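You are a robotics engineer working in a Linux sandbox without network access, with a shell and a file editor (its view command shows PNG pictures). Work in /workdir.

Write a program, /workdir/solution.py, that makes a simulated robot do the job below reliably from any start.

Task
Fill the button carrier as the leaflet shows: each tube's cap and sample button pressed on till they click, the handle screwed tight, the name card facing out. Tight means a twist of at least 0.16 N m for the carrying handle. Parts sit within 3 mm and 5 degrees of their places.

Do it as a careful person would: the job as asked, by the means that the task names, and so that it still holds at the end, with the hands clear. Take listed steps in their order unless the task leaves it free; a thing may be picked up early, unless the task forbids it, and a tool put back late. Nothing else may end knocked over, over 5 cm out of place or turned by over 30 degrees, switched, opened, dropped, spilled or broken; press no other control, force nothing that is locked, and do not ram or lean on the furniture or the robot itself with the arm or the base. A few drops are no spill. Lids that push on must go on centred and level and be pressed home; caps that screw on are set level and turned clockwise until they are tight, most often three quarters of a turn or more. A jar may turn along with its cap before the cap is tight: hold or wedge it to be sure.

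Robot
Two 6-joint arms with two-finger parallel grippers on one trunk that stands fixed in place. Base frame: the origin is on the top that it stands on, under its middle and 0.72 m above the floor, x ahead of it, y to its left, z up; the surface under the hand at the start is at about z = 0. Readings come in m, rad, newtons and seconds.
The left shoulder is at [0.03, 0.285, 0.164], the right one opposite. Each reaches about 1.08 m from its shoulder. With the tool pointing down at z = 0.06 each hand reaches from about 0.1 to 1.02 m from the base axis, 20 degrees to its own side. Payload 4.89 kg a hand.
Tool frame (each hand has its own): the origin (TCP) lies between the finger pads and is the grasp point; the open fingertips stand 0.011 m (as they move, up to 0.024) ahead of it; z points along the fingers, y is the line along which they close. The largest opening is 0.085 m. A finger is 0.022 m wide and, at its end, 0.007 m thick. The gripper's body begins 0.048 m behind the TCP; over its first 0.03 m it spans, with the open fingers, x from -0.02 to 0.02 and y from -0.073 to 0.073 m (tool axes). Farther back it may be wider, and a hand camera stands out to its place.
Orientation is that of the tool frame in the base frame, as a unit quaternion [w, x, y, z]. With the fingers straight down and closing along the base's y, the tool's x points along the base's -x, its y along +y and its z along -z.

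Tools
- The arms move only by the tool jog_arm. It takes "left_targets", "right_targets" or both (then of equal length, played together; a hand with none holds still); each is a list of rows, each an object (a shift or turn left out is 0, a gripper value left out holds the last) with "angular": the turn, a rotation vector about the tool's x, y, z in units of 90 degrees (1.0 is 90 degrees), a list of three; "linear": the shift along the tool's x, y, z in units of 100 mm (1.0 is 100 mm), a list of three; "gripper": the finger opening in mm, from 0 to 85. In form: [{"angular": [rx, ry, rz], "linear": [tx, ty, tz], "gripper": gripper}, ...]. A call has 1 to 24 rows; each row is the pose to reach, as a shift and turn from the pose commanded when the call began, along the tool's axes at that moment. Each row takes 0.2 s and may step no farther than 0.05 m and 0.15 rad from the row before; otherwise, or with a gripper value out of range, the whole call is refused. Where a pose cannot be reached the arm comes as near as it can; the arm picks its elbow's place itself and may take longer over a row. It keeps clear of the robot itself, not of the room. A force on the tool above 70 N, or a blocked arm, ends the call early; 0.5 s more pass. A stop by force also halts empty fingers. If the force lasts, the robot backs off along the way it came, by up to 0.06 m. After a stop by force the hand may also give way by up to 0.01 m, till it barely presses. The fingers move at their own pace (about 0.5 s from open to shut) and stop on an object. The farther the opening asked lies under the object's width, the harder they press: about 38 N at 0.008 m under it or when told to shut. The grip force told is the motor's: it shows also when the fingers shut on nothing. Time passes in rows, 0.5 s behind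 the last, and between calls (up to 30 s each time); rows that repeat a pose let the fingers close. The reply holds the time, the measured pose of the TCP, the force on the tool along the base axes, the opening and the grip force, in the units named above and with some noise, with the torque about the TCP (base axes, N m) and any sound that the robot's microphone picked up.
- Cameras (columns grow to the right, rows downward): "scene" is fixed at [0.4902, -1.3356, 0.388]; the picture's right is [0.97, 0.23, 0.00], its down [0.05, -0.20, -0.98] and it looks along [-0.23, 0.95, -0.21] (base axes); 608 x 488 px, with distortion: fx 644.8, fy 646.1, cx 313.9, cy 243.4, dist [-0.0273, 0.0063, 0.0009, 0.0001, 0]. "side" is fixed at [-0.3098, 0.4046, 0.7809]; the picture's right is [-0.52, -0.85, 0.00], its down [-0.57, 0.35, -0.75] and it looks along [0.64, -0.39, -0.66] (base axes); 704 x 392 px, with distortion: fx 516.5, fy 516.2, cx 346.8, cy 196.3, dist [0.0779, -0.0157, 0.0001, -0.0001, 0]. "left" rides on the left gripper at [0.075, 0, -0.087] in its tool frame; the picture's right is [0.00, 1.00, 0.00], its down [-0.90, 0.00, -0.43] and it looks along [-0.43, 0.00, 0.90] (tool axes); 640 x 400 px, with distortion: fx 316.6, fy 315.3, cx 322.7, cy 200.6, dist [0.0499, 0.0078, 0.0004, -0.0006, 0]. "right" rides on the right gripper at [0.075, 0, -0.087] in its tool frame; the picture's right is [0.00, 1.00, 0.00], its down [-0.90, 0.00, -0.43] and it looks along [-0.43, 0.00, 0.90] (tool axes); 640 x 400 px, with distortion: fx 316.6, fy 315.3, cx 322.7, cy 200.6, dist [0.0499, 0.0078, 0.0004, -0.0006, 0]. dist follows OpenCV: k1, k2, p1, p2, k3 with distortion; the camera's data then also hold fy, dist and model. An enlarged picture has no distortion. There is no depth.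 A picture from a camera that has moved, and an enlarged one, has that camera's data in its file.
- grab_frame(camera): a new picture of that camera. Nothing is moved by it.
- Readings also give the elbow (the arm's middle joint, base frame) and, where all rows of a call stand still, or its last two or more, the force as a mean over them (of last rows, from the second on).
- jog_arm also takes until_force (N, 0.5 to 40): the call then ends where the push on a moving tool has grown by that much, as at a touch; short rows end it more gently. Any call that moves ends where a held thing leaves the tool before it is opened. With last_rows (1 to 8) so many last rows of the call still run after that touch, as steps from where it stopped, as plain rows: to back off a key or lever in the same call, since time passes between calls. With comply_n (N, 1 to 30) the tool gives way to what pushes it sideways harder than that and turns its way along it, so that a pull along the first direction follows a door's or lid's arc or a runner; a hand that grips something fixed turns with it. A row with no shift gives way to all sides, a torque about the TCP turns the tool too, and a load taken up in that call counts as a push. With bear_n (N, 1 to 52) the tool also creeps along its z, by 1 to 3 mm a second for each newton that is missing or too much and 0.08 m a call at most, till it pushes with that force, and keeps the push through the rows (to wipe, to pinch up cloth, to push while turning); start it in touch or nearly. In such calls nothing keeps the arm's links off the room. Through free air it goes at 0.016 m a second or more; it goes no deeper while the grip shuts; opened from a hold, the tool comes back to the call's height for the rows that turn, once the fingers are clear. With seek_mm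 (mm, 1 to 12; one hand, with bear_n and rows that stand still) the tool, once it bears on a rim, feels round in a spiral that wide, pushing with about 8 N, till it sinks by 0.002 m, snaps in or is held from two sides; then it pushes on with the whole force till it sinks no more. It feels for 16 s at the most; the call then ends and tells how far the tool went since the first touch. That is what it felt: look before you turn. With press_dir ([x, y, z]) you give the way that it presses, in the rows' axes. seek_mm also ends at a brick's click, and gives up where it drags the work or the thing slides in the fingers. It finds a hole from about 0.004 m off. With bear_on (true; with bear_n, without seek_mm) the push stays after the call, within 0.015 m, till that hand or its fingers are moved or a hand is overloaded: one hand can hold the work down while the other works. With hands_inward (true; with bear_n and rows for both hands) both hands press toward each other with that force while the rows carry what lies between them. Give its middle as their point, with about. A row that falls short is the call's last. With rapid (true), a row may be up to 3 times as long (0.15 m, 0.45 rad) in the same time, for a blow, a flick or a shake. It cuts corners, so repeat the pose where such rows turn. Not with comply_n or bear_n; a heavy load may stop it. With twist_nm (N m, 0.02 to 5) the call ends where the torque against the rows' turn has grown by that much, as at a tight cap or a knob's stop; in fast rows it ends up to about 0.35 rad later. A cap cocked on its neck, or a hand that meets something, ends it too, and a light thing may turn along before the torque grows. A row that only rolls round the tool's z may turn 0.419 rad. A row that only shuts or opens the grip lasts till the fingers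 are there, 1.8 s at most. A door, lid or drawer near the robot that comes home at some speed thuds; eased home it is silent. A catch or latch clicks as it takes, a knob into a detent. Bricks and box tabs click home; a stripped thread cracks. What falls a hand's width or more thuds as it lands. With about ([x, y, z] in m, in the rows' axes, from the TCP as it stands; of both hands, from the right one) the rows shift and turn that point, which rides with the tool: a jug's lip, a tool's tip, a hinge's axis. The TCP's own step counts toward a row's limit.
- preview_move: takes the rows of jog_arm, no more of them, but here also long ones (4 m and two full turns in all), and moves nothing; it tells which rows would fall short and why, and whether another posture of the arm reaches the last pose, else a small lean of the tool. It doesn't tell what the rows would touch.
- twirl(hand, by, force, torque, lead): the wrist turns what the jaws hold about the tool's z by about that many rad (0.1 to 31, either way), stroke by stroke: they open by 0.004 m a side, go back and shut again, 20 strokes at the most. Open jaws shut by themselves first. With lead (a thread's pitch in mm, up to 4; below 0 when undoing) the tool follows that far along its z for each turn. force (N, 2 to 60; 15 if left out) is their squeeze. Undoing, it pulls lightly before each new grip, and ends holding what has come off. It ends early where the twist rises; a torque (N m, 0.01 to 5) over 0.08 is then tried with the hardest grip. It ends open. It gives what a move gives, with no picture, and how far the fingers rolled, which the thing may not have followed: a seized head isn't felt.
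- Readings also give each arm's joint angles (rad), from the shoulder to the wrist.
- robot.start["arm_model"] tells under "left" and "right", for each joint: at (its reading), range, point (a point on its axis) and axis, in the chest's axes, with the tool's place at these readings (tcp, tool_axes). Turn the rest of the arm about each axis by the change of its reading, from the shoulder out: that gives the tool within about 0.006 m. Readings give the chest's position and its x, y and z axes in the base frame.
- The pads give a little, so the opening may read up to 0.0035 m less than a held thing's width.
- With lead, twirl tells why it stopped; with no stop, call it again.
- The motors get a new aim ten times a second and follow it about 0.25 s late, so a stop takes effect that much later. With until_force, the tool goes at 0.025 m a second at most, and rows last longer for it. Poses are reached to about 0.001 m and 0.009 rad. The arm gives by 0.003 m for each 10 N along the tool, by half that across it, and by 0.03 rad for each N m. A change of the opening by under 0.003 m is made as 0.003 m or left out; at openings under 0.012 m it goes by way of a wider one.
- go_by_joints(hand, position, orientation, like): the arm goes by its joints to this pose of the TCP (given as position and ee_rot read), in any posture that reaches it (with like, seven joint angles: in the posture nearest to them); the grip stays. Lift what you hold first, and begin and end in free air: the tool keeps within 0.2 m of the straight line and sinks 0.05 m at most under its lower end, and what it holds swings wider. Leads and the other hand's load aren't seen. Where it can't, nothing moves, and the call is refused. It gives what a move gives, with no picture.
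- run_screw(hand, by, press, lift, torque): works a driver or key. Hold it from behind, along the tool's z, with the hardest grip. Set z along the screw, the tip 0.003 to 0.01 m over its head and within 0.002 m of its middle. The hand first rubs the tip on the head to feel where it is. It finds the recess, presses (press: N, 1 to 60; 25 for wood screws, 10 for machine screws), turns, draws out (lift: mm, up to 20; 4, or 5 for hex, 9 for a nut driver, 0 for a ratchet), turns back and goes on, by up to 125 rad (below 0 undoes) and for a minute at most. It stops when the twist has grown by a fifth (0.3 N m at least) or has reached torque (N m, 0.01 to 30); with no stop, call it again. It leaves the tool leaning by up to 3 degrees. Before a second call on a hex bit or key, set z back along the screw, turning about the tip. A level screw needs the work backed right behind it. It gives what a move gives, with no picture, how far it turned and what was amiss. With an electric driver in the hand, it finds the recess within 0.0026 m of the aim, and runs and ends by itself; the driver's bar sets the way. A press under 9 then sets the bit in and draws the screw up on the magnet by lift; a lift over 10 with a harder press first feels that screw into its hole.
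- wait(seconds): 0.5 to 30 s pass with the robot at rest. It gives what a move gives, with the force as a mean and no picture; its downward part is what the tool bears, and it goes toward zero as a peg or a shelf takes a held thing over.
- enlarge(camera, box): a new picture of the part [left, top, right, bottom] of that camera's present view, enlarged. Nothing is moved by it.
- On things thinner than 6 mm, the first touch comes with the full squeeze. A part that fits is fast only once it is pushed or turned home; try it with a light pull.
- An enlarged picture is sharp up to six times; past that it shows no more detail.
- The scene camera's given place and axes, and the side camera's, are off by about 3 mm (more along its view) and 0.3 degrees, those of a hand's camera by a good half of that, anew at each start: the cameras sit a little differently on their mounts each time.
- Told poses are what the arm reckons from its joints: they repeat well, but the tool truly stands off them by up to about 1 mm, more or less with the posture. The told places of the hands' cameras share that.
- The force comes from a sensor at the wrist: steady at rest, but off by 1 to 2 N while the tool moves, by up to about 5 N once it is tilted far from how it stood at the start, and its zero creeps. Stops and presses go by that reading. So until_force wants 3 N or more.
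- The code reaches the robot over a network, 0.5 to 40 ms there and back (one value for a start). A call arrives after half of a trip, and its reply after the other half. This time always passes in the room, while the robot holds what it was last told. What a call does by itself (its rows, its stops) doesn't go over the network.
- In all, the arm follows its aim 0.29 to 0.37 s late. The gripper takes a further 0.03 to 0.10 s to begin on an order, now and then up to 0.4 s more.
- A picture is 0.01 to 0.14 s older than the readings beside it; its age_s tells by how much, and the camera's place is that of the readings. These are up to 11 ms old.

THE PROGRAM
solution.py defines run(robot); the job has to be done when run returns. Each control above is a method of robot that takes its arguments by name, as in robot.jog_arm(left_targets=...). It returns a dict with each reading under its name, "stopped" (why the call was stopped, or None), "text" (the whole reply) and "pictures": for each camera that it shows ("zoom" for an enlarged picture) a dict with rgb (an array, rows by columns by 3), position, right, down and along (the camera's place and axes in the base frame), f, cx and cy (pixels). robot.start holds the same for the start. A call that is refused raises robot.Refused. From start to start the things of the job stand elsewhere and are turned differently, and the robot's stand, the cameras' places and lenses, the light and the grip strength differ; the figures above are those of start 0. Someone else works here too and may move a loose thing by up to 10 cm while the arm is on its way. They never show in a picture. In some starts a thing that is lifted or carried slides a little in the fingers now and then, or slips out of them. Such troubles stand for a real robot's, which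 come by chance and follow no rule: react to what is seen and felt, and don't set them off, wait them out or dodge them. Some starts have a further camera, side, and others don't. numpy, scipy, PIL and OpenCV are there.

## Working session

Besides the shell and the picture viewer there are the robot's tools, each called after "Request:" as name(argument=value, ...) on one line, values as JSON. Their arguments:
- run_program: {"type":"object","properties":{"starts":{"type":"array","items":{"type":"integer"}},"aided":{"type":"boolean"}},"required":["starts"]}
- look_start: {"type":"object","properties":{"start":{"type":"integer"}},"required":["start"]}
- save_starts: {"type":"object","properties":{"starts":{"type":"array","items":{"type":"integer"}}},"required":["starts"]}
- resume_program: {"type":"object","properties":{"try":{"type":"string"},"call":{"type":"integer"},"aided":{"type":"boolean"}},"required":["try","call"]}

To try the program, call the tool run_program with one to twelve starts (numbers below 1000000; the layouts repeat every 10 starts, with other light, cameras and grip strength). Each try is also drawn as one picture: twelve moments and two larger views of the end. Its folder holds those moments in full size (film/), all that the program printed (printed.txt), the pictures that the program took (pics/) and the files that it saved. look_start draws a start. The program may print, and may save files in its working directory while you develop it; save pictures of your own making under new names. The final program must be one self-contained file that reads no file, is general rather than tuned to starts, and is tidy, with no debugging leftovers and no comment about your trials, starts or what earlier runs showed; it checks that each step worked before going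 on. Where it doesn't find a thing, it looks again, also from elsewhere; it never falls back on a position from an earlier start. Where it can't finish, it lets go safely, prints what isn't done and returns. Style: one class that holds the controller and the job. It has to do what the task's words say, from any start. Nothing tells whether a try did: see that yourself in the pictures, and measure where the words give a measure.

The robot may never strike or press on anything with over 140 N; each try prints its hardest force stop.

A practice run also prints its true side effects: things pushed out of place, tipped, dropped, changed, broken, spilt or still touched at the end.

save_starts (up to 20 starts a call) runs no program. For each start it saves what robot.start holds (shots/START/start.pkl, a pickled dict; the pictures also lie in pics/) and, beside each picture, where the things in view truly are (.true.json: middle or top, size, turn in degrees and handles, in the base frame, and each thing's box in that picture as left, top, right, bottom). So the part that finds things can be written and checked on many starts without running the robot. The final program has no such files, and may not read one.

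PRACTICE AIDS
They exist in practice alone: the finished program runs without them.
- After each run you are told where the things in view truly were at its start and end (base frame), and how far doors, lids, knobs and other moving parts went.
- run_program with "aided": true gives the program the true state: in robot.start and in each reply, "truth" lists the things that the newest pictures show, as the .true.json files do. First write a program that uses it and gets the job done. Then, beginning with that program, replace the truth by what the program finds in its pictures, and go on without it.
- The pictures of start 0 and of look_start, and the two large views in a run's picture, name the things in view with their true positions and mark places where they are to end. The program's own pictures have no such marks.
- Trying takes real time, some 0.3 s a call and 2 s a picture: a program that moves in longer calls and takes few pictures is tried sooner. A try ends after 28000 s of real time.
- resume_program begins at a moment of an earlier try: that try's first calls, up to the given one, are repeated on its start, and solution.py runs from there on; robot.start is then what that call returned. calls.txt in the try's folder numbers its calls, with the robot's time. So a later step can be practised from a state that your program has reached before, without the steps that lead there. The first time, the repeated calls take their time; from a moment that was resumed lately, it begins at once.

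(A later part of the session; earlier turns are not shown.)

```bash
cd /workdir; sed -n 420,830p src/60_job.py
```

```text
            tool = pointing_down(np.arctan2(part.axes[1, 2], part.axes[0, 2]) + yaw, tilt)
            tcp = tool @ [0.011 * np.sign(tilt), 0, -tip_of(opening)] + 0.003 * Z - 0.032 * part.axes[:, 2]
            grasp = SimpleNamespace(tcp=tcp @ part.axes, axes=part.axes.T @ tool)
            q, cost = self.options(hand, grasp, poses, (0 * Z, LIFT * Z), opening, [part.name])
            count = np.argmin(np.r_[(cost < np.inf) & (np.abs(q[0] - np.vstack([q[0, :1], q[0, :-1]])).max(1) < 0.5), False])
            strokes.append((count - 2 * abs(tilt) - cost[:count].max(initial=0), hand, grasp, q[:, :count]))
        for _, hand, grasp, q in sorted(strokes, key=lambda stroke: -stroke[0]):
            if q.shape[1] > 2:
                self.set_fingers(hand, opening)
                if self.make_way(hand, q.reshape(-1, 6), ignore=[part.name]) and self.go(hand, q[-1, 0]):
                    tools = [tool_for(grasp, *pose) for pose in poses[:q.shape[1]]]
                    self.slide(hand, tools[0][0] - 0.005 * Z, step=0.005, until_force=4)
                    touch, axes = self.pose(hand)
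                    self.jog(hand, [(at(tcp, touch[2]), tool) for tcp, tool in tools + tools[-1:]], bear_n=5, press_dir=list(-axes[2]))
                    self.note(part, *poses[len(tools) - 1])
                    self.slide(hand, self.pose(hand)[0] + LIFT * Z, step=0.015)
                    return
        raise RuntimeError("no hand has room to drag the card")

    def spot(self, hand, part):
        """The exact pose of a part that is near the hand and near where it was noted; or None."""
        if lies_flat(part):
            return part.top, part.axes
        if part.kind == "card":
            # From here the card shows only edge on, so its earlier measure stands unless it has moved.
            pose = fit_card(self.snap_at(hand, part.top, 0.08), part.top, part.axes)
            return (part.top, part.axes) if pose and abs((pose[0] - part.top) @ part.axes[:, 0]) < 0.004 else None
        if part.fallen:
            top = refit_fallen(self.snap_at(hand, part.top - heart_depth(part.kind) * part.axes[:, 2], 0.05), part)
        else:
            view = self.snap_at(hand, part.top, 0.05)
            pose = self.detect(part, view, part.top, 0.025)
            top = fit_round(view, part.kind, pose[0] if pose else part.top)
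            if top is not None and not pose and not (part.colour and side_shows(view, part.kind, part.colour, top)):
                return None
        return None if top is None else (top, part.axes)

    def hover(self, plan, part):
        """Brings the planned hand over the part, open and with the other arm out of its way; False if it doesn't get there."""
        hand, opening = plan.hand, HOLD[part.kind].open
        if abs(self.width(hand) - opening) > 0.003:
            self.set_fingers(hand, opening)
        arrived = self.make_way(hand, plan.postures, ignore=[part.name]) and self.go(hand, plan.postures[-1])
        self.barred[hand] += [plan.postures[-1]] * (not arrived)
        return arrived

    def approach(self, part):
        """Brings a hand over a part, wherever that is by then."""
        for _ in range(6):
            plan = self.plan(part)
            if plan is None:
                if not part.fallen or (part.kind == "card" and not lies_flat(part)):
                    raise RuntimeError(f"no hand has room for the {part.name}")
                (self.drag if part.kind == "card" else self.nudge)(part)
                self.search(part)
                continue
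            if not self.hover(plan, part):
                continue
            expected, pose = part.top, self.spot(plan.hand, part)
            if pose is None:
                self.search(part)
                if norm(part.top - expected) < 0.006 and (part.fallen or part.kind == "card") and self.hover(plan, part):
                    return plan
                if norm(part.top - expected) < 0.006:
                    part.not_at += [part.top] * part.doubted
                    part.doubted = True
                continue
            self.note(part, *pose)
            if norm(part.top - expected) < 0.008:
                return plan
        raise RuntimeError(f"no hand gets to the {part.name}")

    def pick(self, part):
        """Takes a part and brings it near where the plan, which is given back, wants it."""
        plan = self.approach(part)
        hand, hold, part_axes = plan.hand, HOLD[part.kind], part.axes if part.kind == "card" else plan.start[1]
        up, sag = Z if lies_flat(part) else plan.up, HOLD[part.kind].sag
        tcp, axes = tool_for(plan.grasp, part.top, part_axes)
        above = self.pose(hand)
        if self.slide(hand, tcp + 0.9 * LIFT * plan.up, axes):
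            self.slide(hand, tcp, axes, step=0.008, until_force=6)
        if norm(self.pose(hand)[0] - tcp) > 0.003:
            self.slide(hand, *above)
            self.barred[hand].append(plan.postures[1])
            raise RuntimeError(f"something is in the way of the fingers at the {part.name}")
        self.set_fingers(hand, max(hold.width - SQUEEZE, 0))
        tcp, axes = self.pose(hand)
        self.take_hold(hand, part, part.top - axes[:, 1] * ((part.top - tcp) @ axes[:, 1]), part_axes, sag)
        del self.things[part.name]
        self.check_grip(hand)
        way = self.low_way(hand, plan.postures[0], up)
        if way is None:
            self.slide(hand, tcp + (LIFT + sag) * up, step=0.012)
        else:
            self.follow(hand, way + way[-1:])
        self.take_hold(hand, part, *self.held_pose(hand))
        self.check_grip(hand)
        return plan

    def take_hold(self, hand, part, top, part_axes, sag=0.0):
        """Notes that the hand holds a part, which is in this pose now and may come to hang lower by sag."""
        tcp, axes = self.pose(hand)
        balls = placed_balls(part.kind, top, part_axes)
        if sag:
            balls = np.vstack([balls, balls - [0, 0, sag, 0]])
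        balls[:, :3] = (balls[:, :3] - tcp) @ axes
        self.held[hand] = SimpleNamespace(part=part, tcp=(tcp - top) @ part_axes, axes=part_axes.T @ axes, balls=balls)

    def held_pose(self, hand):
        tcp, axes = self.pose(hand)
        part_axes = axes @ self.held[hand].axes.T
        return tcp - part_axes @ self.held[hand].tcp, part_axes

    def check_grip(self, hand):
        """Makes sure that the part is in the fingers; if it isn't, the hand lets go and clears the place."""
        part = self.held[hand].part
        if not -min(0.004, HOLD[part.kind].width / 2) < self.width(hand) - HOLD[part.kind].width < 0.002:
            self.release(hand)
            part.fallen = True
            raise RuntimeError(f"the {part.name} is not in the fingers")

    def check_hold(self, hand):
        """Sees how the upright part has moved in the fingers; False if that is enough to change the way of setting it in."""
        part, (top, axes), across = self.held[hand].part, self.held_pose(hand), self.pose(hand)[1][:, 1]
        moved = find_hold(self.snap(hand), part, top, axes[:, 2], across) if part.kind in MARKS else None
        if moved:
            top, axes = top + moved[0], turn(across, moved[1]) @ axes
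        elif part.kind != "card":
            top = top + find_slide(self.snap_at(hand, top, 0.03), part.kind, top, axes[:, 2], across)
        self.take_hold(hand, part, top, axes)
        self.check_grip(hand)
        return not moved

    def bring(self, hand, targets):
        """Brings the held part over the best of these targets, and gives that pose."""
        part = self.held[hand].part
        for _ in range(3):
            poses, q, cost = targets(hand, self.held[hand], part)
            best = np.nan_to_num(cost + 3 * np.abs(q[-1] - self.joints(hand)) @ LEVER, nan=np.inf, posinf=np.inf).argmin()
            if cost[best] == np.inf or not self.make_way(hand, q[-1:, best]):
                break
            arrived = np.abs(q[-1, best] - self.joints(hand)) @ LEVER < 0.01 or self.go(hand, q[-1, best])
            self.check_grip(hand)
            if arrived:
                return poses[best]
        raise RuntimeError(f"there is no room to set the {part.name} down")

    def carry(self, hand):
        """Brings the held part over its place, and gives the pose in which it is to be set there."""
        part, searched = self.held[hand].part, False
        for _ in range(6):
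            top, axes = self.bring(hand, self.place_options)
            planned, yaw = self.seat(part), self.carrier[2]
            seat = self.sight_seat(hand, part)
            if seat is None and not searched:
                self.search_carrier()
                searched = True
            elif (seat is None or norm(seat - planned) < 0.008) and self.check_hold(hand):
                return top + (0 if seat is None else seat - planned), turn(Z, self.carrier[2] - yaw) @ axes
        raise RuntimeError(f"the {part.name} doesn't get to its place")

    def sight_seat(self, hand, part):
        """Measures from close by where the top of a part has to go; None if that place doesn't show."""
        seat = self.seat(part)
        if part.kind in ("cap", "button"):
            below = {"cap": "tube", "button": "cap"}[part.kind]
            top = at(seat, HOLD[below].seated)
            top = fit_round(self.snap_at(hand, top, 0.035), below, top)
            return None if top is None else at(top, seat[2])
        tcp, axes = self.pose(hand)
        blinds = [solid(tcp + axes @ ball[:3], rounding=ball[3]) for ball in gripper_balls(self.width(hand))]
        blinds += part_solids(part.kind, *self.held_pose(hand)) + [s for p in self.parts.values() for s in self.things.get(p.name, [])]
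        place = fit_carrier(self.snap(hand), self.carrier, blinds)
        if place is None:
            return None
        if part.kind == "card" and norm((place - self.carrier) * [1, 1, 0.1]) < 0.004:
            # Little of the carrier shows from here, so the earlier measure keeps half its weight.
            place = (place + self.carrier) / 2
        self.note_carrier(place)
        return self.seat(part)

    # -- setting down

    def lower(self, hand, top, axes, start, force, beyond=0.006):
        """Lowers the held part from start over a pose till it touches; gives how far its top is still over that pose."""
        tcp, tool = tool_for(self.held[hand], top, axes)
        self.slide(hand, tcp + start * Z, tool, step=0.012, until_force=force)
        if not self.state["stopped"]:
            self.slide(hand, tcp - beyond * Z, tool, step=0.004, until_force=force)
        self.check_grip(hand)
        return self.held_pose(hand)[0][2] - top[2]

    def set_in(self, hand):
        """Lowers the held part into its place; where it misses, it is tried to the side and measured anew. False if it doesn't go in."""
        entry, touches = ENTRY[self.held[hand].part.kind], []
        for count in (5, 9, len(TRIES)):
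            top, axes = self.carry(hand)
            start, hover = entry.start, self.pose(hand)[0][2]
            for aside in TRIES[:count]:
                over = self.lower(hand, top + turn(Z, self.carrier[2]) @ aside, axes, start, entry.force)
                touches.append(self.pose(hand)[0][2])
                if entry.low < over < entry.high + entry.slack * (touches[-1] < max(touches) - 0.0013):
                    return True
                if over < entry.low:
                    break
                start = over + 0.004
                self.slide(hand, self.pose(hand)[0] + 0.004 * Z)
            self.slide(hand, at(self.pose(hand)[0], hover), step=0.012)
        return False

    def tuck_card(self, hand):
        """Dips the card's corner under the fingers into the holder, draws it to the holder's end, and levels the card there."""
        def pose(point, lean):
            return point - lean @ axes @ corner, lean @ axes

        top, axes = self.carry(hand)
        corner = CARD_HALF * [0, np.sign(self.held[hand].tcp[1]), -2]
        along, out = unit(axes @ corner * [1, 1, 0]), unit(turn(Z, self.carrier[2]) @ HOLDER)
        # Leaning outward keeps the gripper's knuckles off the caps.
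        lean, dipped = turn(np.cross(Z, 5 * along + 4 * out), np.radians(1)), top + axes @ corner - 0.008 * along + 0.006 * Z
        for aside in (0, 0.002, -0.002, 0.004, -0.004):
            if self.lower(hand, *pose(dipped + aside * out, lean), 0.012, 8, 0) < 0.003:
                self.slide(hand, self.pose(hand)[0] + 0.015 * along, step=0.0015, until_force=4)
                held_top, held_axes = self.held_pose(hand)
                level = pose(at(held_top + held_axes @ corner, dipped[2] - 0.006), np.eye(3))
                self.slide(hand, *tool_for(self.held[hand], level[0] + 0.006 * Z, axes), step=0.003)
                if self.lower(hand, *level, 0.006, 4) < 0.0065:
                    return True
            self.slide(hand, at(self.pose(hand)[0], top[2] + self.held[hand].tcp[2] + 0.022), step=0.012)
        return False

    def set_aside(self, hand):
        """Puts the held part down gently where there is room."""
        self.held[hand].part.fallen = True
        self.lower(hand, *self.bring(hand, self.rest_options), 0.015, 3)
        self.release(hand)

    def release(self, hand):
        part, pose = self.held[hand].part, self.held_pose(hand)
        self.set_fingers(hand, HOLD[part.kind].loose)
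        self.held[hand] = None
        self.note(part, *pose)
        self.slide(hand, self.pose(hand)[0] + LIFT * Z, step=0.015)

    def see_seated(self, hand, part, over=0.0):
        """Checks that a round part stands in its place, and gives the middle of its top."""
        top = self.seat(part) + over * Z
        view = self.snap_at(hand, top, 0.04)
        seen = fit_round(view, part.kind, top)
        if seen is None:
            part.placed, part.fallen = False, True
            raise RuntimeError(f"the {part.name} is not in its place")
        return seen

    def upright_over(self, point, rise, width, ignore):
        """Brings a hand over a point with its fingers straight down, and gives the hand and its axes."""
        grasp = SimpleNamespace(tcp=np.zeros(3), axes=DOWN)
        for hand in self.nearest_hands(point):
            q, cost = self.options(hand, grasp, [(point, axes) for axes in YAWS], (0 * Z, rise * Z), width, ignore)
            best = np.nan_to_num(cost + np.abs(q[-1] - self.joints(hand)) @ LEVER, nan=np.inf, posinf=np.inf).argmin()
            if cost[best] < np.inf and self.make_way(hand, q[-1:, best]) and self.go(hand, q[-1, best]):
                if abs(self.width(hand) - width) > 0.003:
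                    self.set_fingers(hand, width)
                return hand, YAWS[best] @ DOWN
        raise RuntimeError("no hand has room over the carrier")

    def press_home(self, part):
        """Presses a cap or a button with the shut fingertips, harder and harder till it clicks."""
        tip, stack = tip_of(0.0), [p.name for p in self.parts.values() if p.colour == part.colour]
        hand, axes = self.upright_over(self.seat(part) + tip * Z, 0.04, HOLD[part.kind].loose, stack)
        tcp = at(self.see_seated(hand, part, 0.001), HOLD[part.kind].seated + tip)
        self.set_fingers(hand, 0.0)
        self.slide(hand, tcp + 0.012 * Z, axes, until_force=5)
        self.slide(hand, tcp - 0.004 * Z, axes, step=0.003, until_force=5)
        level = self.state["stopped"] and self.pose(hand)[0][2] < tcp[2] + 0.003
        for force in (15, 28, 40, 52):
            if level and not self.clicked:
                self.jog(hand, [self.pose(hand)] * 4, bear_n=force)
        self.slide(hand, tcp + 0.035 * Z, axes)
        if not self.clicked:
            part.placed, part.fallen = bool(level), not level
            raise RuntimeError(f"the {part.name} doesn't click")

    def screw_tight(self, part):
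        """Runs the handle down its stud, then turns on till the twist is there."""
        grasp = grasps("handle")[0]
        hand, axes = self.upright_over(self.seat(part) + grasp.tcp, 0.055, HOLD["handle"].open, [part.name])
        top = self.see_seated(hand, part, 0.005)
        self.slide(hand, top + grasp.tcp + 0.03 * Z, axes)
        if not self.slide(hand, top + grasp.tcp, axes, step=0.008, until_force=6):
            raise RuntimeError("something is in the way of the fingers at the handle")
        for _ in range(5):
            if self.call("twirl", hand=hand, by=12, force=15, torque=0.07, lead=1.25)["stopped"]:
                break
        twist = 0
        for _ in range(3):
            self.call("twirl", hand=hand, by=0.7, force=30, torque=1.5 * TIGHT, lead=1.25)
            twist = self.try_twist(hand)
            if twist > 1.1 * TIGHT:
                break
        self.slide(hand, self.pose(hand)[0] + 0.06 * Z, step=0.015)
        if twist < TIGHT:
            raise RuntimeError(f"the handle takes a twist of only {twist:.2f} N m")

    def try_twist(self, hand):
        """Turns the knob on in small steps, and gives the twist that it then bears."""
        idle, twists = self.state[hand + "_torque"][2], []
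        self.set_fingers(hand, 0.0)
        while len(twists) < 12 and (len(twists) < 2 or min(twists[-2:]) < 1.3 * TIGHT):
            self.call("jog_arm", **{hand + "_targets": [{"angular": [0, 0, 0.01]}] * 2})
            twists.append(self.state[hand + "_torque"][2] - idle)
        self.set_fingers(hand, HOLD["handle"].loose)
        return np.mean(twists[-2:])

    # -- the job

    def is_seated(self, part):
        """Whether a part was last seen in its place."""
        miss = part.top - self.seat(part)
        if part.kind == "card":
            outward = part.face * part.axes[:, 0] @ turn(Z, self.carrier[2]) @ unit(HOLDER)
            return norm(miss) < 0.005 and min(outward, part.axes[2, 2]) > np.cos(np.radians(3.5))
        return norm(miss[:2]) < 0.004 and abs(miss[2]) < ENTRY[part.kind].high and part.axes[2, 2] > 0.99

    def put(self, part):
        """Brings a part into its place and lets go of it there; one that lies badly is righted first."""
        for _ in range(6):
            plan = self.pick(part)
            hand, self.clicked = plan.hand, False
            if not plan.direct:
                self.set_aside(hand)
                self.search(part)
                continue
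            if not (self.tuck_card if part.kind == "card" else self.set_in)(hand):
                raise RuntimeError(f"the {part.name} doesn't go in")
            self.release(hand)
            part.placed = True
            if part.kind == "tube":
                self.see_seated(hand, part)
            elif part.kind == "card":
                part.placed, part.fallen = False, True
                self.search(part)
                part.placed = self.is_seated(part)
                if not part.placed:
                    raise RuntimeError("the card doesn't stand right in its holder")
            return
        raise RuntimeError(f"the {part.name} can't be righted")

    def let_go(self):
        """Puts down what the hands hold: where there is room or, failing that, on what is under them."""
        for hand in HANDS:
            if self.held[hand]:
                with contextlib.suppress(RuntimeError, self.robot.Refused):
                    self.find_rests(self.held[hand].part)
                    self.set_aside(hand)
            if self.held[hand]:
                self.slide(hand, at(self.pose(hand)[0], 0), step=0.008, until_force=4)
                self.release(hand)

    def fit(self, part):
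        """Does one part's step, again if it goes wrong."""
        self.clicked, self.barred = False, {hand: [] for hand in HANDS}
        for attempt in range(5):
            if (attempt or part.kind == "card") and not part.placed:
                self.search(part)
                part.placed = self.is_seated(part)
            try:
                if not part.placed:
                    self.put(part)
                if part.kind == "handle":
                    self.screw_tight(part)
                elif part.kind in ("cap", "button"):
                    self.press_home(part)
                self.note_carrier(self.carrier)
                part.done = True
                return
            except (RuntimeError, self.robot.Refused) as trouble:
                print("Trying again:", trouble)
                self.let_go()
        raise RuntimeError(f"the {part.name} can't be fitted")

    def steps(self):
        return [self.parts[kind, colour] for kind in HOLD for colour in (self.layout if kind in COLOURED else [None])]

    def do(self):
        try:
            self.survey()
            for part in self.steps():
                below = [p for p in self.steps()[:self.steps().index(part)] if p.colour == part.colour and p.colour]
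                if not part.done and all(p.done for p in below):
                    try:
                        self.fit(part)
                    except RuntimeError as trouble:
                        print("Left out:", trouble)
        except (RuntimeError, self.robot.Refused) as trouble:
            print("Stopped:", trouble)
            self.let_go()
        left = [part.name for part in self.parts.values() if not part.done]
        if left:
            print("Not done:", ", ".join(left))
        for hand in HANDS:
            if self.pose(hand)[0][2] < 0.25:
                self.go(hand, PARKED[1])


def run(robot):
    CarrierJob(robot).do()
```

```bash
cd /workdir; cat src/35_fallen.py src/40_parts.py; cat t84.py
```

```text
# ---------------------------------------------------------------- finding what has fallen

# The cylinders that make up each round part, its plainest one first: radius, depth under the part's top, length, what it
# looks like, the end of the part that has to face the camera for it to show (1 the top, -1 the foot, 0 either), and its weight.
PIECES = {"tube": [(0.0147, 0.02, 0.022, "part", 0, 0.5), (0.0131, 0.0021, 0.0039, "white", 0, 0.6),
                   (0.0145, 0.004, 0.091, "any", 0, 0.35), (0.0112, 0.044, 0.047, "part", 0, 0.25)],
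          "cap": [(0.018, 0.001, 0.018, "part", 0, 0.75), (0.0027, 0.001, 0, "any", 1, 0.25), (0.0162, 0.019, 0, "any", -1, 0.25)],
          "button": [(0.011, 0.0012, 0.0051, "part", 0, 0.75), (0.0085, 0, 0, "part", 1, 0.25), (0.0025, 0.0065, 0.0065, "part", -1, 0.25)],
          "handle": [(0.0157, 0.0035, 0.0175, "part", 0, 0.6), (0.005, 0.026, 0.094, "steel", 0, 0.6), (0.008, 0.121, 0.02, "steel", 0, 0.2)]}
# The tilts in degrees at which a part most often comes to rest.
RESTING = {"tube": (0, 90, 180), "cap": (0, 90, 180), "button": (0, 32, 90, 180), "handle": (0, 86)}
HEIGHTS = np.arange(0.002, 0.175, 0.004)


def heart_depth(kind):
    """How deep under a part's top the middle of its plainest piece lies."""
    return np.dot(PIECES[kind][0][1:3], [1, 0.5])


def is_like(rgb, part):
    return is_coloured(rgb, part.colour) if part.colour else is_dark_wood(rgb) if part.kind == "handle" else is_white(rgb)


def stray_rays(view, part):
    """For each patch that looks like the part: points on the line of sight to it, from the table upward."""
    mask = cv2.morphologyEx(np.uint8(is_like(view.rgb, part)), cv2.MORPH_OPEN, np.ones((3, 3)))
    _, _, stats, middles = cv2.connectedComponentsWithStats(mask)
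    rays = []
    for area, middle in zip(stats[1:, cv2.CC_STAT_AREA], middles[1:]):
        flat = cv2.undistortPoints(middle[None, None], view.lens, view.dist)[0, 0]
        sight = view.axes @ np.r_[flat, 1]
        depths = (HEIGHTS - view.eye[2]) / min(sight[2], -1e-3)
        if sight[2] < -0.4 and 7e-5 < area * (depths[0] / view.lens[0, 0]) ** 2 < 0.008:
            rays.append(view.eye + depths[:, None] * sight)
    return rays


def likely_hearts(views, part, places):
    """Those of the places at which the views agree most on a patch of the part's colour and size."""
    radius, filled = PIECES[part.kind][0][0], 0
    for view in views:
        mask, size = is_like(view.rgb, part), radius * view.lens[0, 0] / norm(places.mean(0) - view.eye)
        blobs = ring_share(mask, 0, 0.8 * size) - 0.5 * ring_share(mask, 1.5 * size, 2 * size)
        pixels = np.int32(np.clip(project(view, places), 0, np.array(mask.shape[::-1]) - 1))
        filled = filled + blobs[pixels[:, 1], pixels[:, 0]] * in_picture(view, places)
    hearts = []
    for _ in range(24):
        hearts.append(places[filled.argmax()])
        filled = np.where(norm(places - hearts[-1], axis=1) < 0.6 * radius, 0, filled)
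    return np.array(hearts)


def rate_poses(views, part, hearts, ups, gap):
    """How well the views show a round part in each of these poses."""
    scores = np.zeros((len(views), len(hearts)))
    for (score, view), (radius, depth, wall, looks, end, weight) in itertools.product(zip(scores, views), PIECES[part.kind]):
        tops = hearts + (heart_depth(part.kind) - depth) * ups
        pixel = norm(tops[0] - view.eye) / view.lens[0, 0]
        count = 8 if wall > 0.04 else 24
        outline = round_outline(view, tops, radius, wall, ups, count)
        clear, inside = edge_rating(view, outline, min(max(gap, 1.6 * pixel), radius / 2))
        if looks != "any":
            base = 0.2 if part.colour else 0.0
            clear = (base + (1 - base) * clear) * (is_like(inside, part) if looks == "part" else {"white": is_white, "steel": is_steel}[looks](inside))
        if part.kind == "handle":
            # The handle looks much like the carrier, so an edge counts only along with the one opposite.
            opposite = np.concatenate([np.roll(each, each.shape[1] // 2, 1) for each in np.split(clear, [count], 1)], 1)
            clear = np.sqrt(clear * opposite)
        score += weight * clear.mean(1) * (end * (ups * (view.eye - tops)).sum(1) >= 0)
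    return np.sqrt(scores).mean(0) ** 2


def at_rest(ups, kind):
    """The nearest directions in which the top of a resting part faces."""
    tilts = np.radians(RESTING[kind])
    tilt = tilts[np.abs(np.arccos(np.clip(ups[:, 2:], -1, 1)) - tilts).argmin(1), None]
    return np.sin(tilt) * unit(ups * [1, 1, 0]) + np.cos(tilt) * Z


def fit_fallen(views, part, near, taken, nests):
    """The top and the axes of a round part that lies in any pose near a point, and how well it shows there.

    It keeps out of the solids that are taken, but for nests: places of its top where it may have come to stand upright.
    """
    def is_free(hearts):
        return (distance_to(hearts, taken) > 0.65 * core) | (norm(hearts[:, None] - nests, axis=-1).min(1) < 0.007)

    def rate(hearts, ups):
        resting = norm(at_rest(ups, part.kind) - ups, axis=1) < 1e-6
        return rate_poses(views, part, hearts, ups, gap) * (1 + 0.1 * resting) * is_free(hearts)

    random, depth = np.random.default_rng(0), heart_depth(part.kind)
    core, nests = min(depth, ROUND[part.kind].radius), np.array(nests) - depth * Z
    lever = max(ROUND[part.kind].radius, ROUND[part.kind].height / 2.5)
    places = (grid_on(at(near, 0), 0.08, 0.004)[:, :, None] + HEIGHTS[:, None] * Z).reshape(-1, 3)
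    hearts = np.repeat(likely_hearts(views, part, places[is_free(places)]), 250, 0)
    ups = np.vstack([unit(random.normal(size=hearts.shape)), [Z] * len(nests)])
    hearts = np.vstack([hearts, nests])
    for gap, count in ((0.006, 120), (0.003, 60), (0.0015, 30), (0.0008, 15), (0.0005, 10)):
        best = np.argsort(-rate(hearts, ups))[:count]
        hearts, ups = np.vstack([hearts[best]] * 2), np.vstack([ups[best], -ups[best]])
        score = rate(hearts, ups)
        for step in range(30):
            shift, lean = gap * random.normal(size=(2, 2 * count, 3)) * random.random((2, 2 * count, 1)) ** 2
            leaned = unit(ups + lean / lever)
            tried = hearts + shift, at_rest(leaned, part.kind) if step % 2 and gap < 0.003 else leaned
            rating = rate(*tried)
            better = rating > score
            hearts[better], ups[better], score[better] = tried[0][better], tried[1][better], rating[better]
    heart, up = hearts[score.argmax()], ups[score.argmax()]
    return heart + depth * up, turn(Z, np.arctan2(up[1], up[0])) @ turn(Y, np.arccos(up[2])), score.max()


def refit_fallen(view, part):
    """The top of a fallen round part, more exactly from one close view; None if it isn't there any more."""
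    up, shifts = part.axes[:, 2], grid_on(np.zeros(3), 0.004, 0.00025).reshape(-1, 3)
    score = rate_poses([view], part, part.top - heart_depth(part.kind) * up + shifts, up + 0 * shifts, 0.0005)
    refit_fallen.last = score.max(), np.median(score)
    return part.top + shifts[score.argmax()] if score.max() > 1.3 * np.median(score) + 0.03 else None


# ---------------------------------------------------------------- holding the parts

HOLDER, HOLDER_HALF = np.array([-0.083, 0.0, 0.0]), (0.006, 0.046, 0.012)
# A part's width, the opening that takes it, the opening that lets it go, how deep under its top it is gripped, how far the
# fingertips reach past that point, the height of its top in the carrier, that height while its place is looked at, and
# the room that is kept under it on its way, as it may slide or swing down in the fingers.
HOLD = {
    "tube": SimpleNamespace(width=0.029, open=0.045, loose=0.045, depth=0.016, inset=0.016, seated=0.103, hover=0.15, sag=0.017),
    "cap": SimpleNamespace(width=0.037, open=0.053, loose=0.053, depth=0.0085, inset=0.0075, seated=0.11, hover=0.175, sag=0),
    "button": SimpleNamespace(width=0.023, open=0.039, loose=0.039, depth=0.003, inset=0.0065, seated=0.1172, hover=0.18, sag=0),
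    "handle": SimpleNamespace(width=0.032, open=0.048, loose=0.048, depth=0.011, inset=0.013, seated=0.17, hover=0.215, sag=0.017),
    "card": SimpleNamespace(width=0.002, open=0.013, loose=0.006, depth=0.007, inset=0.006, seated=0.059, hover=0.112, sag=0.03)}
# For a fallen part: how deep under its top it can be gripped, how far the fingers may reach under that point,
# and the tilts in degrees at which it can be put down, the most useful first.
FALLEN = {"tube": SimpleNamespace(depths=(0.016, 0.048, 0.08), reaches=(0.01,), rests=(0, 90)),
          "cap": SimpleNamespace(depths=(0.0095,), reaches=(0.008, 0.014), rests=(0, 90, 180)),
          "button": SimpleNamespace(depths=(0.0038,), reaches=(0.003, 0.007), rests=(30, 60, 70, 90, 180)),
          "handle": SimpleNamespace(depths=(0.012,), reaches=(0.01,), rests=(90, 0)),
          "card": SimpleNamespace(depths=(), reaches=(), rests=())}
LIFT, SQUEEZE, RACK_TOP = 0.05, 0.007, 0.018
LEVELS = np.array([-0.026, -0.016, -0.008, 0, 0.01, 0.02, 0.032, 0.046, 0.062, 0.08, 0.1, 0.115, 0.13, 0.17])
YAWS = [turn(Z, yaw) for yaw in np.radians(np.arange(0, 360, 15))]


def part_solids(kind, top, axes):
    if kind == "card":
        return [solid(top - CARD_HALF[2] * axes[:, 2], CARD_HALF, axes=axes)]
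    shape = ROUND[kind]
    pieces = [(shape.radius, 0.024), (0.0075, shape.height)] if kind == "handle" else [(shape.radius, shape.height)]
    return [solid(top - length / 2 * axes[:, 2], (0, 0, length / 2), radius, axes=axes) for radius, length in pieces]


def stand_solids(kind, top, axes):
    """What a part stands in at the start."""
    if kind == "card":
        return [solid(at(top, 0.011), (0.006, 0.046, 0.011), axes=axes),
                solid(at(top + PLATE_AT * axes[:, 1], 0), (*PLATE_HALF, PLATE_TOP), axes=axes)]
    return {"tube": [solid(at(top, 0), (0.033, 0.033, RACK_TOP), axes=axes)], "cap": [], "handle": [upright(top, 0.018, 0.035)],
            "button": [solid(at(top, 0), (0.023, 0.018, 0.008), axes=axes), upright(top, 0.007, 0.018)]}[kind]


def part_balls(kind):
    """A part as balls (x, y, z, radius) from the middle of its top."""
    ring = [axes[:2, 0] for axes in YAWS[::3]]
    return np.array({
        "tube": [(0, 0, -d, 0.0145) for d in np.linspace(0.012, 0.08, 7)] + [(*(0.0095 * v), -0.09, 0.005) for v in ring],
        "cap": [(*(0.0135 * v), -d, 0.005) for v in ring for d in (0.005, 0.014)],
        "button": [(*(0.0085 * v), -0.003, 0.003) for v in ring] + [(0, 0, -0.009, 0.004)],
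        "handle": [(0, 0, -0.012, 0.017)] + [(0, 0, -d, 0.0075) for d in np.linspace(0.03, 0.134, 10)],
        "card": [(0, y, -d, 0.002) for y in np.linspace(-0.04, 0.04, 8) for d in (0.002, 0.025, 0.048)]}[kind])


def placed_balls(kind, top, axes):
    balls = part_balls(kind)
    return np.c_[top + balls[:, :3] @ axes.T, balls[:, 3]]


def lies_flat(part):
    return part.kind == "card" and part.axes[2, 2] < 0.1


def underside(balls):
    return (balls[:, 2] - balls[:, 3]).min()


def grasps(kind):
    """Ways to hold a part that let it be set in its place, the best first.

    Each has a cost, the TCP and the tool's axes from the middle of the part's top, and the way up.
    """
    hold, ways = HOLD[kind], []
    if kind == "card":
        # The card is held near an end, so that the gripper's knuckles pass between two caps.
        choices = [(yaw, tilt, (0.034 * end - 0.0008 * tilt * np.sign(yaw)) * Y, hold.inset)
                   for yaw, tilt, end in itertools.product((90, -90), (0, 3, -3, 6, -6, 9, -9, 12, -12), (1, -1))]
        choices = [choice for choice in choices if norm(choice[2]) < 0.04]
    else:
        choices = [(0, tilt, back * np.sign(tilt) * X, hold.inset) for tilt in (0, 12, -12, 24, -24, 36, -36, 45, -45)
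                   for back in ((0, 0.005) if kind == "cap" and tilt else (0,))]
        choices += [(0, tilt, 0 * X, 0.006) for tilt in (46, -46, 55, -55) if kind == "handle"]
    for yaw, tilt, aside, inset in choices:
        axes = pointing_down(*np.radians([yaw, tilt]))
        raised = 0.008 * abs(axes[2, 0]) * (kind in ("cap", "button"))
        tcp = aside + (raised - hold.depth) * Z - (tip_of(hold.width) - inset) * axes[:, 2]
        cost = abs(tilt) / 30 + (kind != "card") * (0.3 * (tilt < 0) + 80 * norm(aside))
        ways.append(SimpleNamespace(cost=cost, tcp=tcp, axes=axes, up=-axes[:, 2] if kind == "cap" else Z))
    return sorted(ways, key=lambda way: way.cost)


def makeshift_grasps(part):
    """Ways to take a fallen round part as it lies, with the lowest edge of the fingers under the point that they grip."""
    ways, balls = [], gripper_balls(HOLD[part.kind].open)
    for axes, tilt, depth, reach in itertools.product((part.axes, part.axes @ YAWS[12]), np.radians(np.arange(-60, 61, 15)),
                                                      FALLEN[part.kind].depths, FALLEN[part.kind].reaches):
        tool = pointing_down(np.arctan2(-axes[0, 1], axes[1, 1]), tilt)
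        tcp = tool @ [0.011 * np.clip(tilt / 0.4, -1, 1), 0, -tip_of(HOLD[part.kind].width)] - reach * Z - depth * axes[:, 2]
        if np.all(distance_to(tcp + balls[:, :3] @ tool.T, part_solids(part.kind, 0 * Z, axes)) > balls[:, 3] + 0.003):
            ways.append(SimpleNamespace(cost=0.5 * abs(tilt) + 0.005 / reach + 5 * depth, tcp=tcp @ axes, axes=axes.T @ tool, up=Z))
    return sorted(ways, key=lambda way: way.cost)


def tool_for(grasp, top, axes):
    """The pose of the tool when a part that is held so has this pose."""
    return top + axes @ grasp.tcp, axes @ grasp.axes


TIGHT = 0.16
COLOURED = ("tube", "cap", "button")
# For setting a round part in: from how far over its place it goes slowly, the force that ends its way, and between which
# heights over its place it then stands if it has gone in. Where it hasn't, it is tried at the spots round that place.
# It may stand higher by the slack if it has sunk clearly deeper than at another spot.
ENTRY = {"tube": SimpleNamespace(start=0.028, force=12, low=-0.004, high=0.014, slack=0),
         "cap": SimpleNamespace(start=0.018, force=6, low=-0.004, high=0.0035, slack=0),
         "button": SimpleNamespace(start=0.012, force=5, low=-0.004, high=0.0045, slack=0.0035),
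         "handle": SimpleNamespace(start=0.02, force=6, low=0.002, high=0.009, slack=0)}
TRIES = sorted(grid_on(np.zeros(3), 2, 1).reshape(-1, 3) * [0.002, 0.0016, 0], key=norm)
# Where each kind of thing is looked for at first: the middle and the half sizes of an area.
ZONES = {"tube": (np.array([0.3, 0.28, 0]), 0.28), "cap": (np.array([0.17, -0.28, 0]), (0.19, 0.25)),
         "button": (np.array([0.25, -0.3, 0]), (0.15, 0.28)), "handle": (np.array([0.1, 0.2, 0]), 0.25),
         "card": (np.array([0.1, 0.28, 0]), 0.2), "carrier": (np.array([0.2, 0, 0]), 0.15), "leaflet": (np.array([0.36, -0.33, 0]), 0.2)}
# Where the hands' cameras stand for the first look round, and the tools' tilt there in degrees.
POSTS = {"right": [((0.3, -0.25, 0.48), 18), ((0.2, 0.0, 0.5), 35), ((0.26, -0.36, 0.48), 20)],
         "left": [((0.54, 0.26, 0.45), 50), ((0.33, 0.2, 0.46), 25)]}
# The part of the table on which a fallen thing is looked for, and the places that are looked at for it.
TABLE = solid((0.2, 0, 0), (0.42, 0.65, 0.01))
LOOKOUTS = [np.array([x, y, 0]) for x, y in ((0.25, 0), (0.3, 0.3), (0.22, -0.28), (0.02, -0.18), (0.02, 0.2), (0.48, 0.05), (0.3, -0.5))]
from t72 import *
for n in map(int,sys.argv[1:]):
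    j=fresh(f'044_start7{n}','card'); j.edge=0.55 if n in(4,8) else 0.6; p=j.parts['card',None]; p.fallen=True; j.cur=p
    h=p.home[0]; mid=at(0.5*h+0.5*j.seat(p),0.001); R=np.random.default_rng(n)
    for _ in range(200):
        m=mid+R.normal(size=3)*[0.04,0.04,0]; ax=flat_axes(R.uniform(-3,3),R.choice([-1,1]))
        if distance_to(placed_balls('card',*card_pose(m,ax))[:,:3],j.obstacles(['card'])+POST+FEET).min()>0.004: break
    j.note(p,*card_pose(m,ax)); t=time.time(); line=f'{n}: {m*1e3}'
    try:
        for k in range(6):
            pl=j.plan(p)
            if pl: break
            j.drag(p); line+=f' > {card_middle(p.top,p.axes)[:2]*1e3}'
        line+=f' plan {pl.hand} {pl.cost:.1f}'; h=j.pick(p).hand; j.carry(h); line+=' carried'
    except RuntimeError as e: line+=f' !! {e}'
    print(line,f'{time.time()-t:.0f}s',flush=True)
```

```bash
cd /workdir; cat x_drop.py; echo ------; cat x_card.py; echo ------; cat devlog.py; echo -----; cat t72.py; echo; cat t53.py; cat lg.sh
```

```text
# ---- practice drops: the fingers are opened on purpose part way along a carry
KINDS=globals().get('KINDS',{'tube':2,'cap':2,'handle':1})
class Drop(Dev):
    drops=None
    def follow(s,hand,poses,opening=None,**o):
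        if __import__('sys')._getframe(1).f_code.co_name=='pick' and s.held[hand]:
            p=s.held[hand].part
            if s.drops is None:
                R=np.random.default_rng(int(abs(s.carrier[0])*1e7)); s.drops={}
                for k,n in KINDS.items():
                    for c in (R.permutation(list(COLOURS))[:n] if k in COLOURED else [None]*n):
                        s.drops[f"{c or ''} {k}".strip()]=R.uniform(0.25,0.95)
                s.log('DROPS',s.drops,loud=True)
            if p.name in s.drops:
                k=int(s.drops.pop(p.name)*len(poses))
                if not super().follow(hand,poses[:k]): return False
                s.log('  PRACTICE DROP',p,s.held_pose(hand)[0],loud=True)
                s.jog(hand,poses[k:k+2] or poses[-1:],HOLD[p.kind].width+0.012)
                s.call('wait',seconds=0.5)
                s.set_fingers(hand,max(HOLD[p.kind].width-SQUEEZE,0)); return False
        return super().follow(hand,poses,opening,**o)
def run(robot):
    j=Drop(robot)
    if RESUME:
        vars(j).update(pickle.load(open(glob.glob(f'/workdir/runs/{RESUME[0]}*/**/ck_{RESUME[1]}_*.pkl',recursive=True)[0],'rb')))
    try: j.do(); j.log('END',[p.name for p in j.parts.values() if not p.done],loud=True)
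    except Exception: import traceback; traceback.print_exc(file=__import__('sys').stdout)
    finally: pickle.dump(j.saved,open('views.pkl','wb'))
------

def tr(s,hand,tag):
    s.snap(hand); t=s.fresh.get('name card'); a,b=s.held_pose(hand) if s.held[hand] else (s.seat(s.parts['card',None]),np.eye(3))
    print(tag,t and (np.round((np.array(t['centre'])-(a-0.025*b[:,2]))*1e3,1),t['tilt'],t['yaw'],t['foot_top_z']))
_slide=Dev.slide
def slide(s,hand,goal,goal_axes=None,step=0.025,**o):
    a=s.pose(hand)[0]; r=_slide(s,hand,goal,goal_axes,step,**o)
    if step==0.0015: print('  drawn',np.round((s.pose(hand)[0]-a)*1e3,1),s.force(hand),bool(s.state['stopped']))
    if step==0.003: print('  level',s.force(hand))
    return r
Dev.slide=slide
_lower=Dev.lower
def lower(s,h,*a):
    r=_lower(s,h,*a); print('  over %.1f'%(r*1e3),s.force(h),bool(s.state['stopped'])); return r
Dev.lower=lower
def put(s,part):
    plan=s.pick(part); hand=plan.hand
    top,axes=s.carry(hand); q=s.pose(hand)
    for e in ((0,0,0),(0,4,0),(0,-4,0),(3,2,0),(-3,-2,0),(0,0,1.5),(1,0,-1.5)):
        s.carry=lambda h:(top+1e-3*np.array([e[0],e[1],0]),turn(Z,np.radians(e[2]))@axes)
        print(e); ok=s.tuck_card(hand); tr(s,hand,f'  {ok}')
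        s.slide(hand,at(s.pose(hand)[0],q[0][2]),step=0.012)
    s.carry=lambda h:(top,axes); s.tuck_card(hand)
    a,b=s.held_pose(hand); L=turn(Y,-np.radians(4)); f=a-0.05*Z+0.001*Z
    s.slide(hand,*tool_for(s.held[hand],f+L@(0.05*Z),L@b),step=0.003); s.release(hand); tr(s,hand,'released')
    raise SystemExit
Dev.put=put
------


# ======== development only
import pickle, os, glob, time, functools
def fmt(x):
    if isinstance(x,np.ndarray): return '('+' '.join(f'{v*1e3:.1f}' if x.size==3 and np.abs(x).max()<0.8 else f'{v:.2f}' for v in x.ravel())+')' if x.size<9 else 'R'
    if isinstance(x,(float,np.floating)): return f'{x:.4g}'
    if isinstance(x,(tuple,list)): return '['+' '.join(fmt(v) for v in x)+']'
    if isinstance(x,SimpleNamespace): return getattr(x,'name','ns')
    return str(x)
TN={'tube':'%s button tube','cap':'%s cap','button':'%s sample button'}
class Dev(CarrierJob):
    ncalls=0; npics=0; LOG=None
    def __init__(s,robot):
        P=robot.start.setdefault('pictures',{})
        for h in HANDS:
            if h not in P: P[h]=robot.grab_frame(camera=h)['pictures'][h]
        super().__init__(robot); s.tr={t['name']:t for t in robot.start.get('truth',[])}; s.saved=[]
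        Dev.LOG=open('log.txt','w')
    def log(s,*a,loud=False):
        line=f"[{s.state['time']:.0f}|{s.ncalls}] "+' '.join(fmt(x) for x in a); print(line,file=Dev.LOG,flush=True)
        if loud and (a[0].strip() in('END','TROUBLE','twist','SHORT','STOP')): print(line[:110])
    def call(s,control,**k):
        r=super().call(control,**k); s.ncalls+=1
        if r.get('pictures') and control in('grab_frame','enlarge'): 
            s.fresh={t['name']:t for t in r.get('truth',[])}
            cur=getattr(s,'now','') or ''; cur={'card':'name card'}.get(cur,cur.replace(' tube',' button tube').replace('button','sample button') if cur.endswith('button') else cur.replace(' tube',' button tube'))
            for n,t in s.fresh.items():
                o=s.tr.get(n)
                if o and n!=cur and not getattr(s,'was',None)==n and (norm(np.subtract(o['centre'],t['centre']))>0.003 or abs(o.get('tilt',0)-t.get('tilt',0))>4):
                    s.log('    MOVED',n,np.array(o['centre']),np.array(t['centre']),t.get('tilt'),loud=t['centre'][2]>0.001)
                s.tr[n]=t
            if cur not in s.fresh: s.tr.pop(cur,None)
        st=r.get('stopped')
        if r.get('heard'): s.log('    heard',r['heard'],loud='snap' not in str(r['heard']))
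        if st and 'as much as was asked' not in st and 'twist at' not in st: s.log('    STOP',control,st[:150],loud=True)
        if control=='twirl': s.log('    twirl',k['by'],r.get('fingers rolled'),st,s.pose(k['hand'])[0])
        return r
    def jog(s,hand,poses,opening=None,**o):
        r=super().jog(hand,poses,opening,**o); d=s.pose(hand)[0]-poses[-1][0]
        if 'out of reach' in s.state['text']:
            s.log('    SHORT',hand,d,s.joints(hand),s.joints(OTHER[hand]),loud=True); s.log([l for l in s.state['text'].split('\n') if 'reach' in l])
        return r
    def set_fingers(s,h,o):
        r=super().set_fingers(h,o); s.log('    fingers',o*1e3,r*1e3,s.state[h+'_finger_force']); return r
    def snap(s,hand,box=None):
        v=super().snap(hand,box); s.last_view=v
        s.saved.append(dict(n=s.ncalls,hand=hand,box=box,eye=v.eye,axes=v.axes,lens=v.lens,dist=v.dist,gains=s.gains[hand],pose=s.pose(hand),width=s.width(hand),
            things=dict(s.things),held=s.held[hand] and (s.held[hand].part.name,*s.held_pose(hand)),carrier=s.carrier,truth=s.fresh,why=__import__('sys')._getframe(2 if box else 1).f_code.co_name,now=getattr(s,'now',None),
            jpg=cv2.imencode('.png',np.uint8(np.clip(v.rgb,0,1)*255))[1] if False else None))
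        return v
    def truth(s,p):
        t=s.fresh.get('name card' if p.kind=='card' else TN.get(p.kind,'%s')%p.colour)
        return t
    def off(s,p,top,axes):
        t=s.truth(p)
        if not t: return 'no truth'
        h={'tube':0.0475,'cap':0.0093,'button':0.0063,'card':0.025}[p.kind]
        return ['truth-exp',np.array(t['centre'])-(top-h*axes[:,2]),'tilt',t.get('tilt'),'yaw',t.get('yaw')]
    def plan(s,p):
        t=time.time(); r=super().plan(p)
        if r is None: s.log('  plan none',round(time.time()-t,1),loud=True); return r
        s.log('  plan',r.hand,r.direct,'cost',r.cost,'tilt',round(float(np.degrees(np.arcsin(np.clip(r.grasp.axes[2,0],-1,1))))),r.grasp.tcp,round(time.time()-t,1),loud=p.fallen); return r
    def spot(s,h,p):
        r=super().spot(h,p); s.log('  spot',r and r[0]-p.top,(fit_card.last[1:] if p.kind=='card' else refit_fallen.last if p.fallen else getattr(fit_round,'last',[0])[1:]),r and s.off(p,*r),loud=r is None or p.fallen); return r
    def check_hold(s,h):
        p=s.held[h].part; a=s.held_pose(h)
        find_hold.last=0; r=super().check_hold(h); b=s.held_pose(h); d=(b[0]-a[0])@s.pose(h)[1]; o=s.off(p,*a)
        s.log('  hold',s.width(h),s.state[h+'_finger_force'],'moved',d,getattr(find_slide,'last',0),r,find_hold.last,o,loud=norm(d)>0.002 or (o!='no truth' and norm(o[1])>0.003)); return r
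    def nudge(s,p):
        a=p.top; s.log('  nudge',p,a,loud=True); super().nudge(p); s.log('  nudged',p.top-a,loud=True)
    def sight_seat(s,h,p):
        a=s.seat(p); r=super().sight_seat(h,p); s.log('  seat',r,None if r is None else r-a,fit_round.last[1:] if p.kind in('cap','button') else fit_carrier.last,loud=r is None); return r
    def lower(s,h,top,axes,start,force,*a):
        r=super().lower(h,top,axes,start,force,*a); s.log('  lower',r*1e3,(s.held_pose(h)[0]-top),s.force(h),bool(s.state['stopped']),loud=r>(ENTRY[s.held[h].part.kind].high if s.held[h].part.kind in ENTRY else 0.007)); return r
    def see_seated(s,h,p,over=0.0):
        r=super().see_seated(h,p,over); s.log('  seated',r-s.seat(p),fit_round.last[1:],s.off(p,r,np.eye(3))); return r
    def view_card(s,p,top,axes,sides):
        r=super().view_card(p,top,axes,sides); s.log('  card',r,*((p.top-top,p.face,ink.last,fit_card.last[1],'tip',np.degrees(fit_card.last[0][3]),s.off(p,p.top,p.axes)) if r else ()),loud=True); return r
    def try_twist(s,h):
        r=super().try_twist(h); s.log('  twist',r,loud=True); return r
    def search(s,p):
        s.log('  search',p,p.top,p.fallen,loud=True); super().search(p); s.log('  found',p.top,'tilt',round(float(np.degrees(np.arccos(np.clip(p.axes[2,2],-1,1))))),s.off(p,p.top,p.axes),loud=True)
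    def let_go(s):
        s.log('  TROUBLE',__import__('sys').exc_info()[1]); super().let_go()
    def search_carrier(s,first=()):
        super().search_carrier(first); s.log('  carrier',s.carrier)
    def survey(s):
        if s.layout: return
        tr=dict(s.tr); super().survey(); s.log('survey',s.layout,s.wall,s.correction['left'][:3],s.correction['right'][:3])
        for p in s.parts.values():
            t=s.tr.get('name card' if p.kind=='card' else TN.get(p.kind,'%s')%p.colour); e=None if not t or p.top is None else norm((p.top-t['centre'])[:2])
            s.log('  ',p,p.top,e and e*1e3,loud=p.top is None or bool(e and e>0.006))
    def fit(s,p):
        s.now=p.name; s.log('FIT',p)
        pickle.dump({k:v for k,v in vars(s).items() if k not in('robot','state','saved','last_view','cameras')},open(f'ck_{p.name.replace(" ","_")}_{s.ncalls}.pkl','wb'))
        super().fit(p)
        if p.name==STOP_AFTER: raise RuntimeError('enough')
    def __setattr__(s,k,v):
        if k=='located': s.log('  located',v[0],v[2:],loud=True)
        object.__setattr__(s,k,v)
def run(robot):
    import threading
    guard=threading.Timer(LIMIT,lambda:os._exit(3)); guard.daemon=True; guard.start()
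    try: run_(robot)
    finally: guard.cancel()
def run_(robot):
    j=Dev(robot)
    if RESUME:
        vars(j).update(pickle.load(open(glob.glob(f'/workdir/runs/{RESUME[0]}*/**/ck_{RESUME[1]}_*.pkl',recursive=True)[0],'rb')))
    try: j.do(); j.log('END',[p.name for p in j.parts.values() if not p.done],loud=True); extra(j)
    finally: pickle.dump(j.saved,open('views.pkl','wb'))
def extra(j):
    p=j.parts['card',None]; j.call('enlarge',camera='scene',box=[200,150,440,340]); j.log('card',j.truth(p),j.carrier and j.seat(p) if False else '')
RESUME=None
STOP_AFTER=None

LIMIT=2400
-----
from t53 import *
import copy
def fresh(run,name):
    j=load(run,name)
    for p in j.parts.values(): p.rests=[]
    j.note_carrier(j.carrier); return j
if __name__=='__main__':
  kind=sys.argv[1]
  for top,yaw in [((0.1057,-0.01),y) for y in (0,50,90,130)]+[((0.09,0.05),90),((0.08,-0.07),0)]:
    j=fresh('042_start62' if kind=='cap' else '042_start61','orange_cap' if kind=='cap' else 'orange_button'); p=j.parts[kind,'orange']; p.fallen=True
    ax=turn(Z,np.radians(yaw))@turn(Y,np.pi/2 if kind=='cap' else np.pi*(yaw%20>0)+np.radians(32)*(yaw%20==0)); t=at(top,0)+(0.009*ax[:,2]); t[2]-=underside(placed_balls(kind,t,ax)); j.note(p,t,ax)
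    for k in range(3):
        t0=time.time(); pl=j.plan(p); print(top,yaw,p.top*1e3,'plan',pl and (pl.hand,pl.direct,round(pl.cost,1)),'%.1fs'%(time.time()-t0),flush=True)
        if pl: break
        t0=time.time()
        try: j.nudge(p); print('   nudged','%.1fs'%(time.time()-t0))
        except RuntimeError as e: print('  ',e,'%.1fs'%(time.time()-t0)); break

from dry import *
import glob
np.set_printoptions(precision=2,suppress=True,linewidth=190)
def load(run,name):
    start=pickle.load(open('shots/1/start.pkl','rb')); j=Fake(start)
    ck=pickle.load(open(glob.glob(f'runs/{run}*/**/ck_{name}*.pkl',recursive=True)[0],'rb')); vars(j).update(ck)
    for h in HANDS: j.jog(h,[tuple(x[0] for x in forward(h,PARKED[1])[:2])])
    return j
if __name__=='__main__':
  j=load('031_start31','purple_button'); p=j.parts['button','purple']
  for top in ((0.276,-0.2206,0),(0.305,0.1876,0.018)):
    j.note(p,np.array(top),turn(Y,np.pi))
    for g in makeshift_grasps(p):
        if norm(g.tcp[:2])<0.1:
          for hand in HANDS:
            starts=[(p.top,p.axes@a) for a in YAWS]
            _,c=j.options(hand,g,starts,np.linspace(0*Z,LIFT*Z,4),HOLD['button'].open,[p.name])
            poses,q,rc=j.rest_options(hand,g,p)
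            tilt=np.degrees(np.arcsin((p.axes@g.axes)[2,0]))
            if abs(tilt)>40: print(hand,'tilt %.0f'%tilt,g.tcp*1e3,'pick %.2f'%c.min(),'rest %.2f'%rc.min())
#!/bin/bash
# condensed log: lg.sh RUN_START
grep -v "fingers [0-9]\|heard.*snap\|twirl" /workdir/runs/$1*/log.txt | awk '/FIT/{if(t)printf "%s",b; b=""; t=0} /TROUBLE|MOVED|STOP|SHORT|None None|search [^c]|search cap/{t=1} {b=b $0 "\n"} END{if(t)printf "%s",b}' | sed 's/truth-exp //; s/ yaw [-0-9]*//; s/  */ /g' | cut -c1-130 | awk '/ lower /{n++; if(n>2) next} !/ lower /{n=0} {print}'
```

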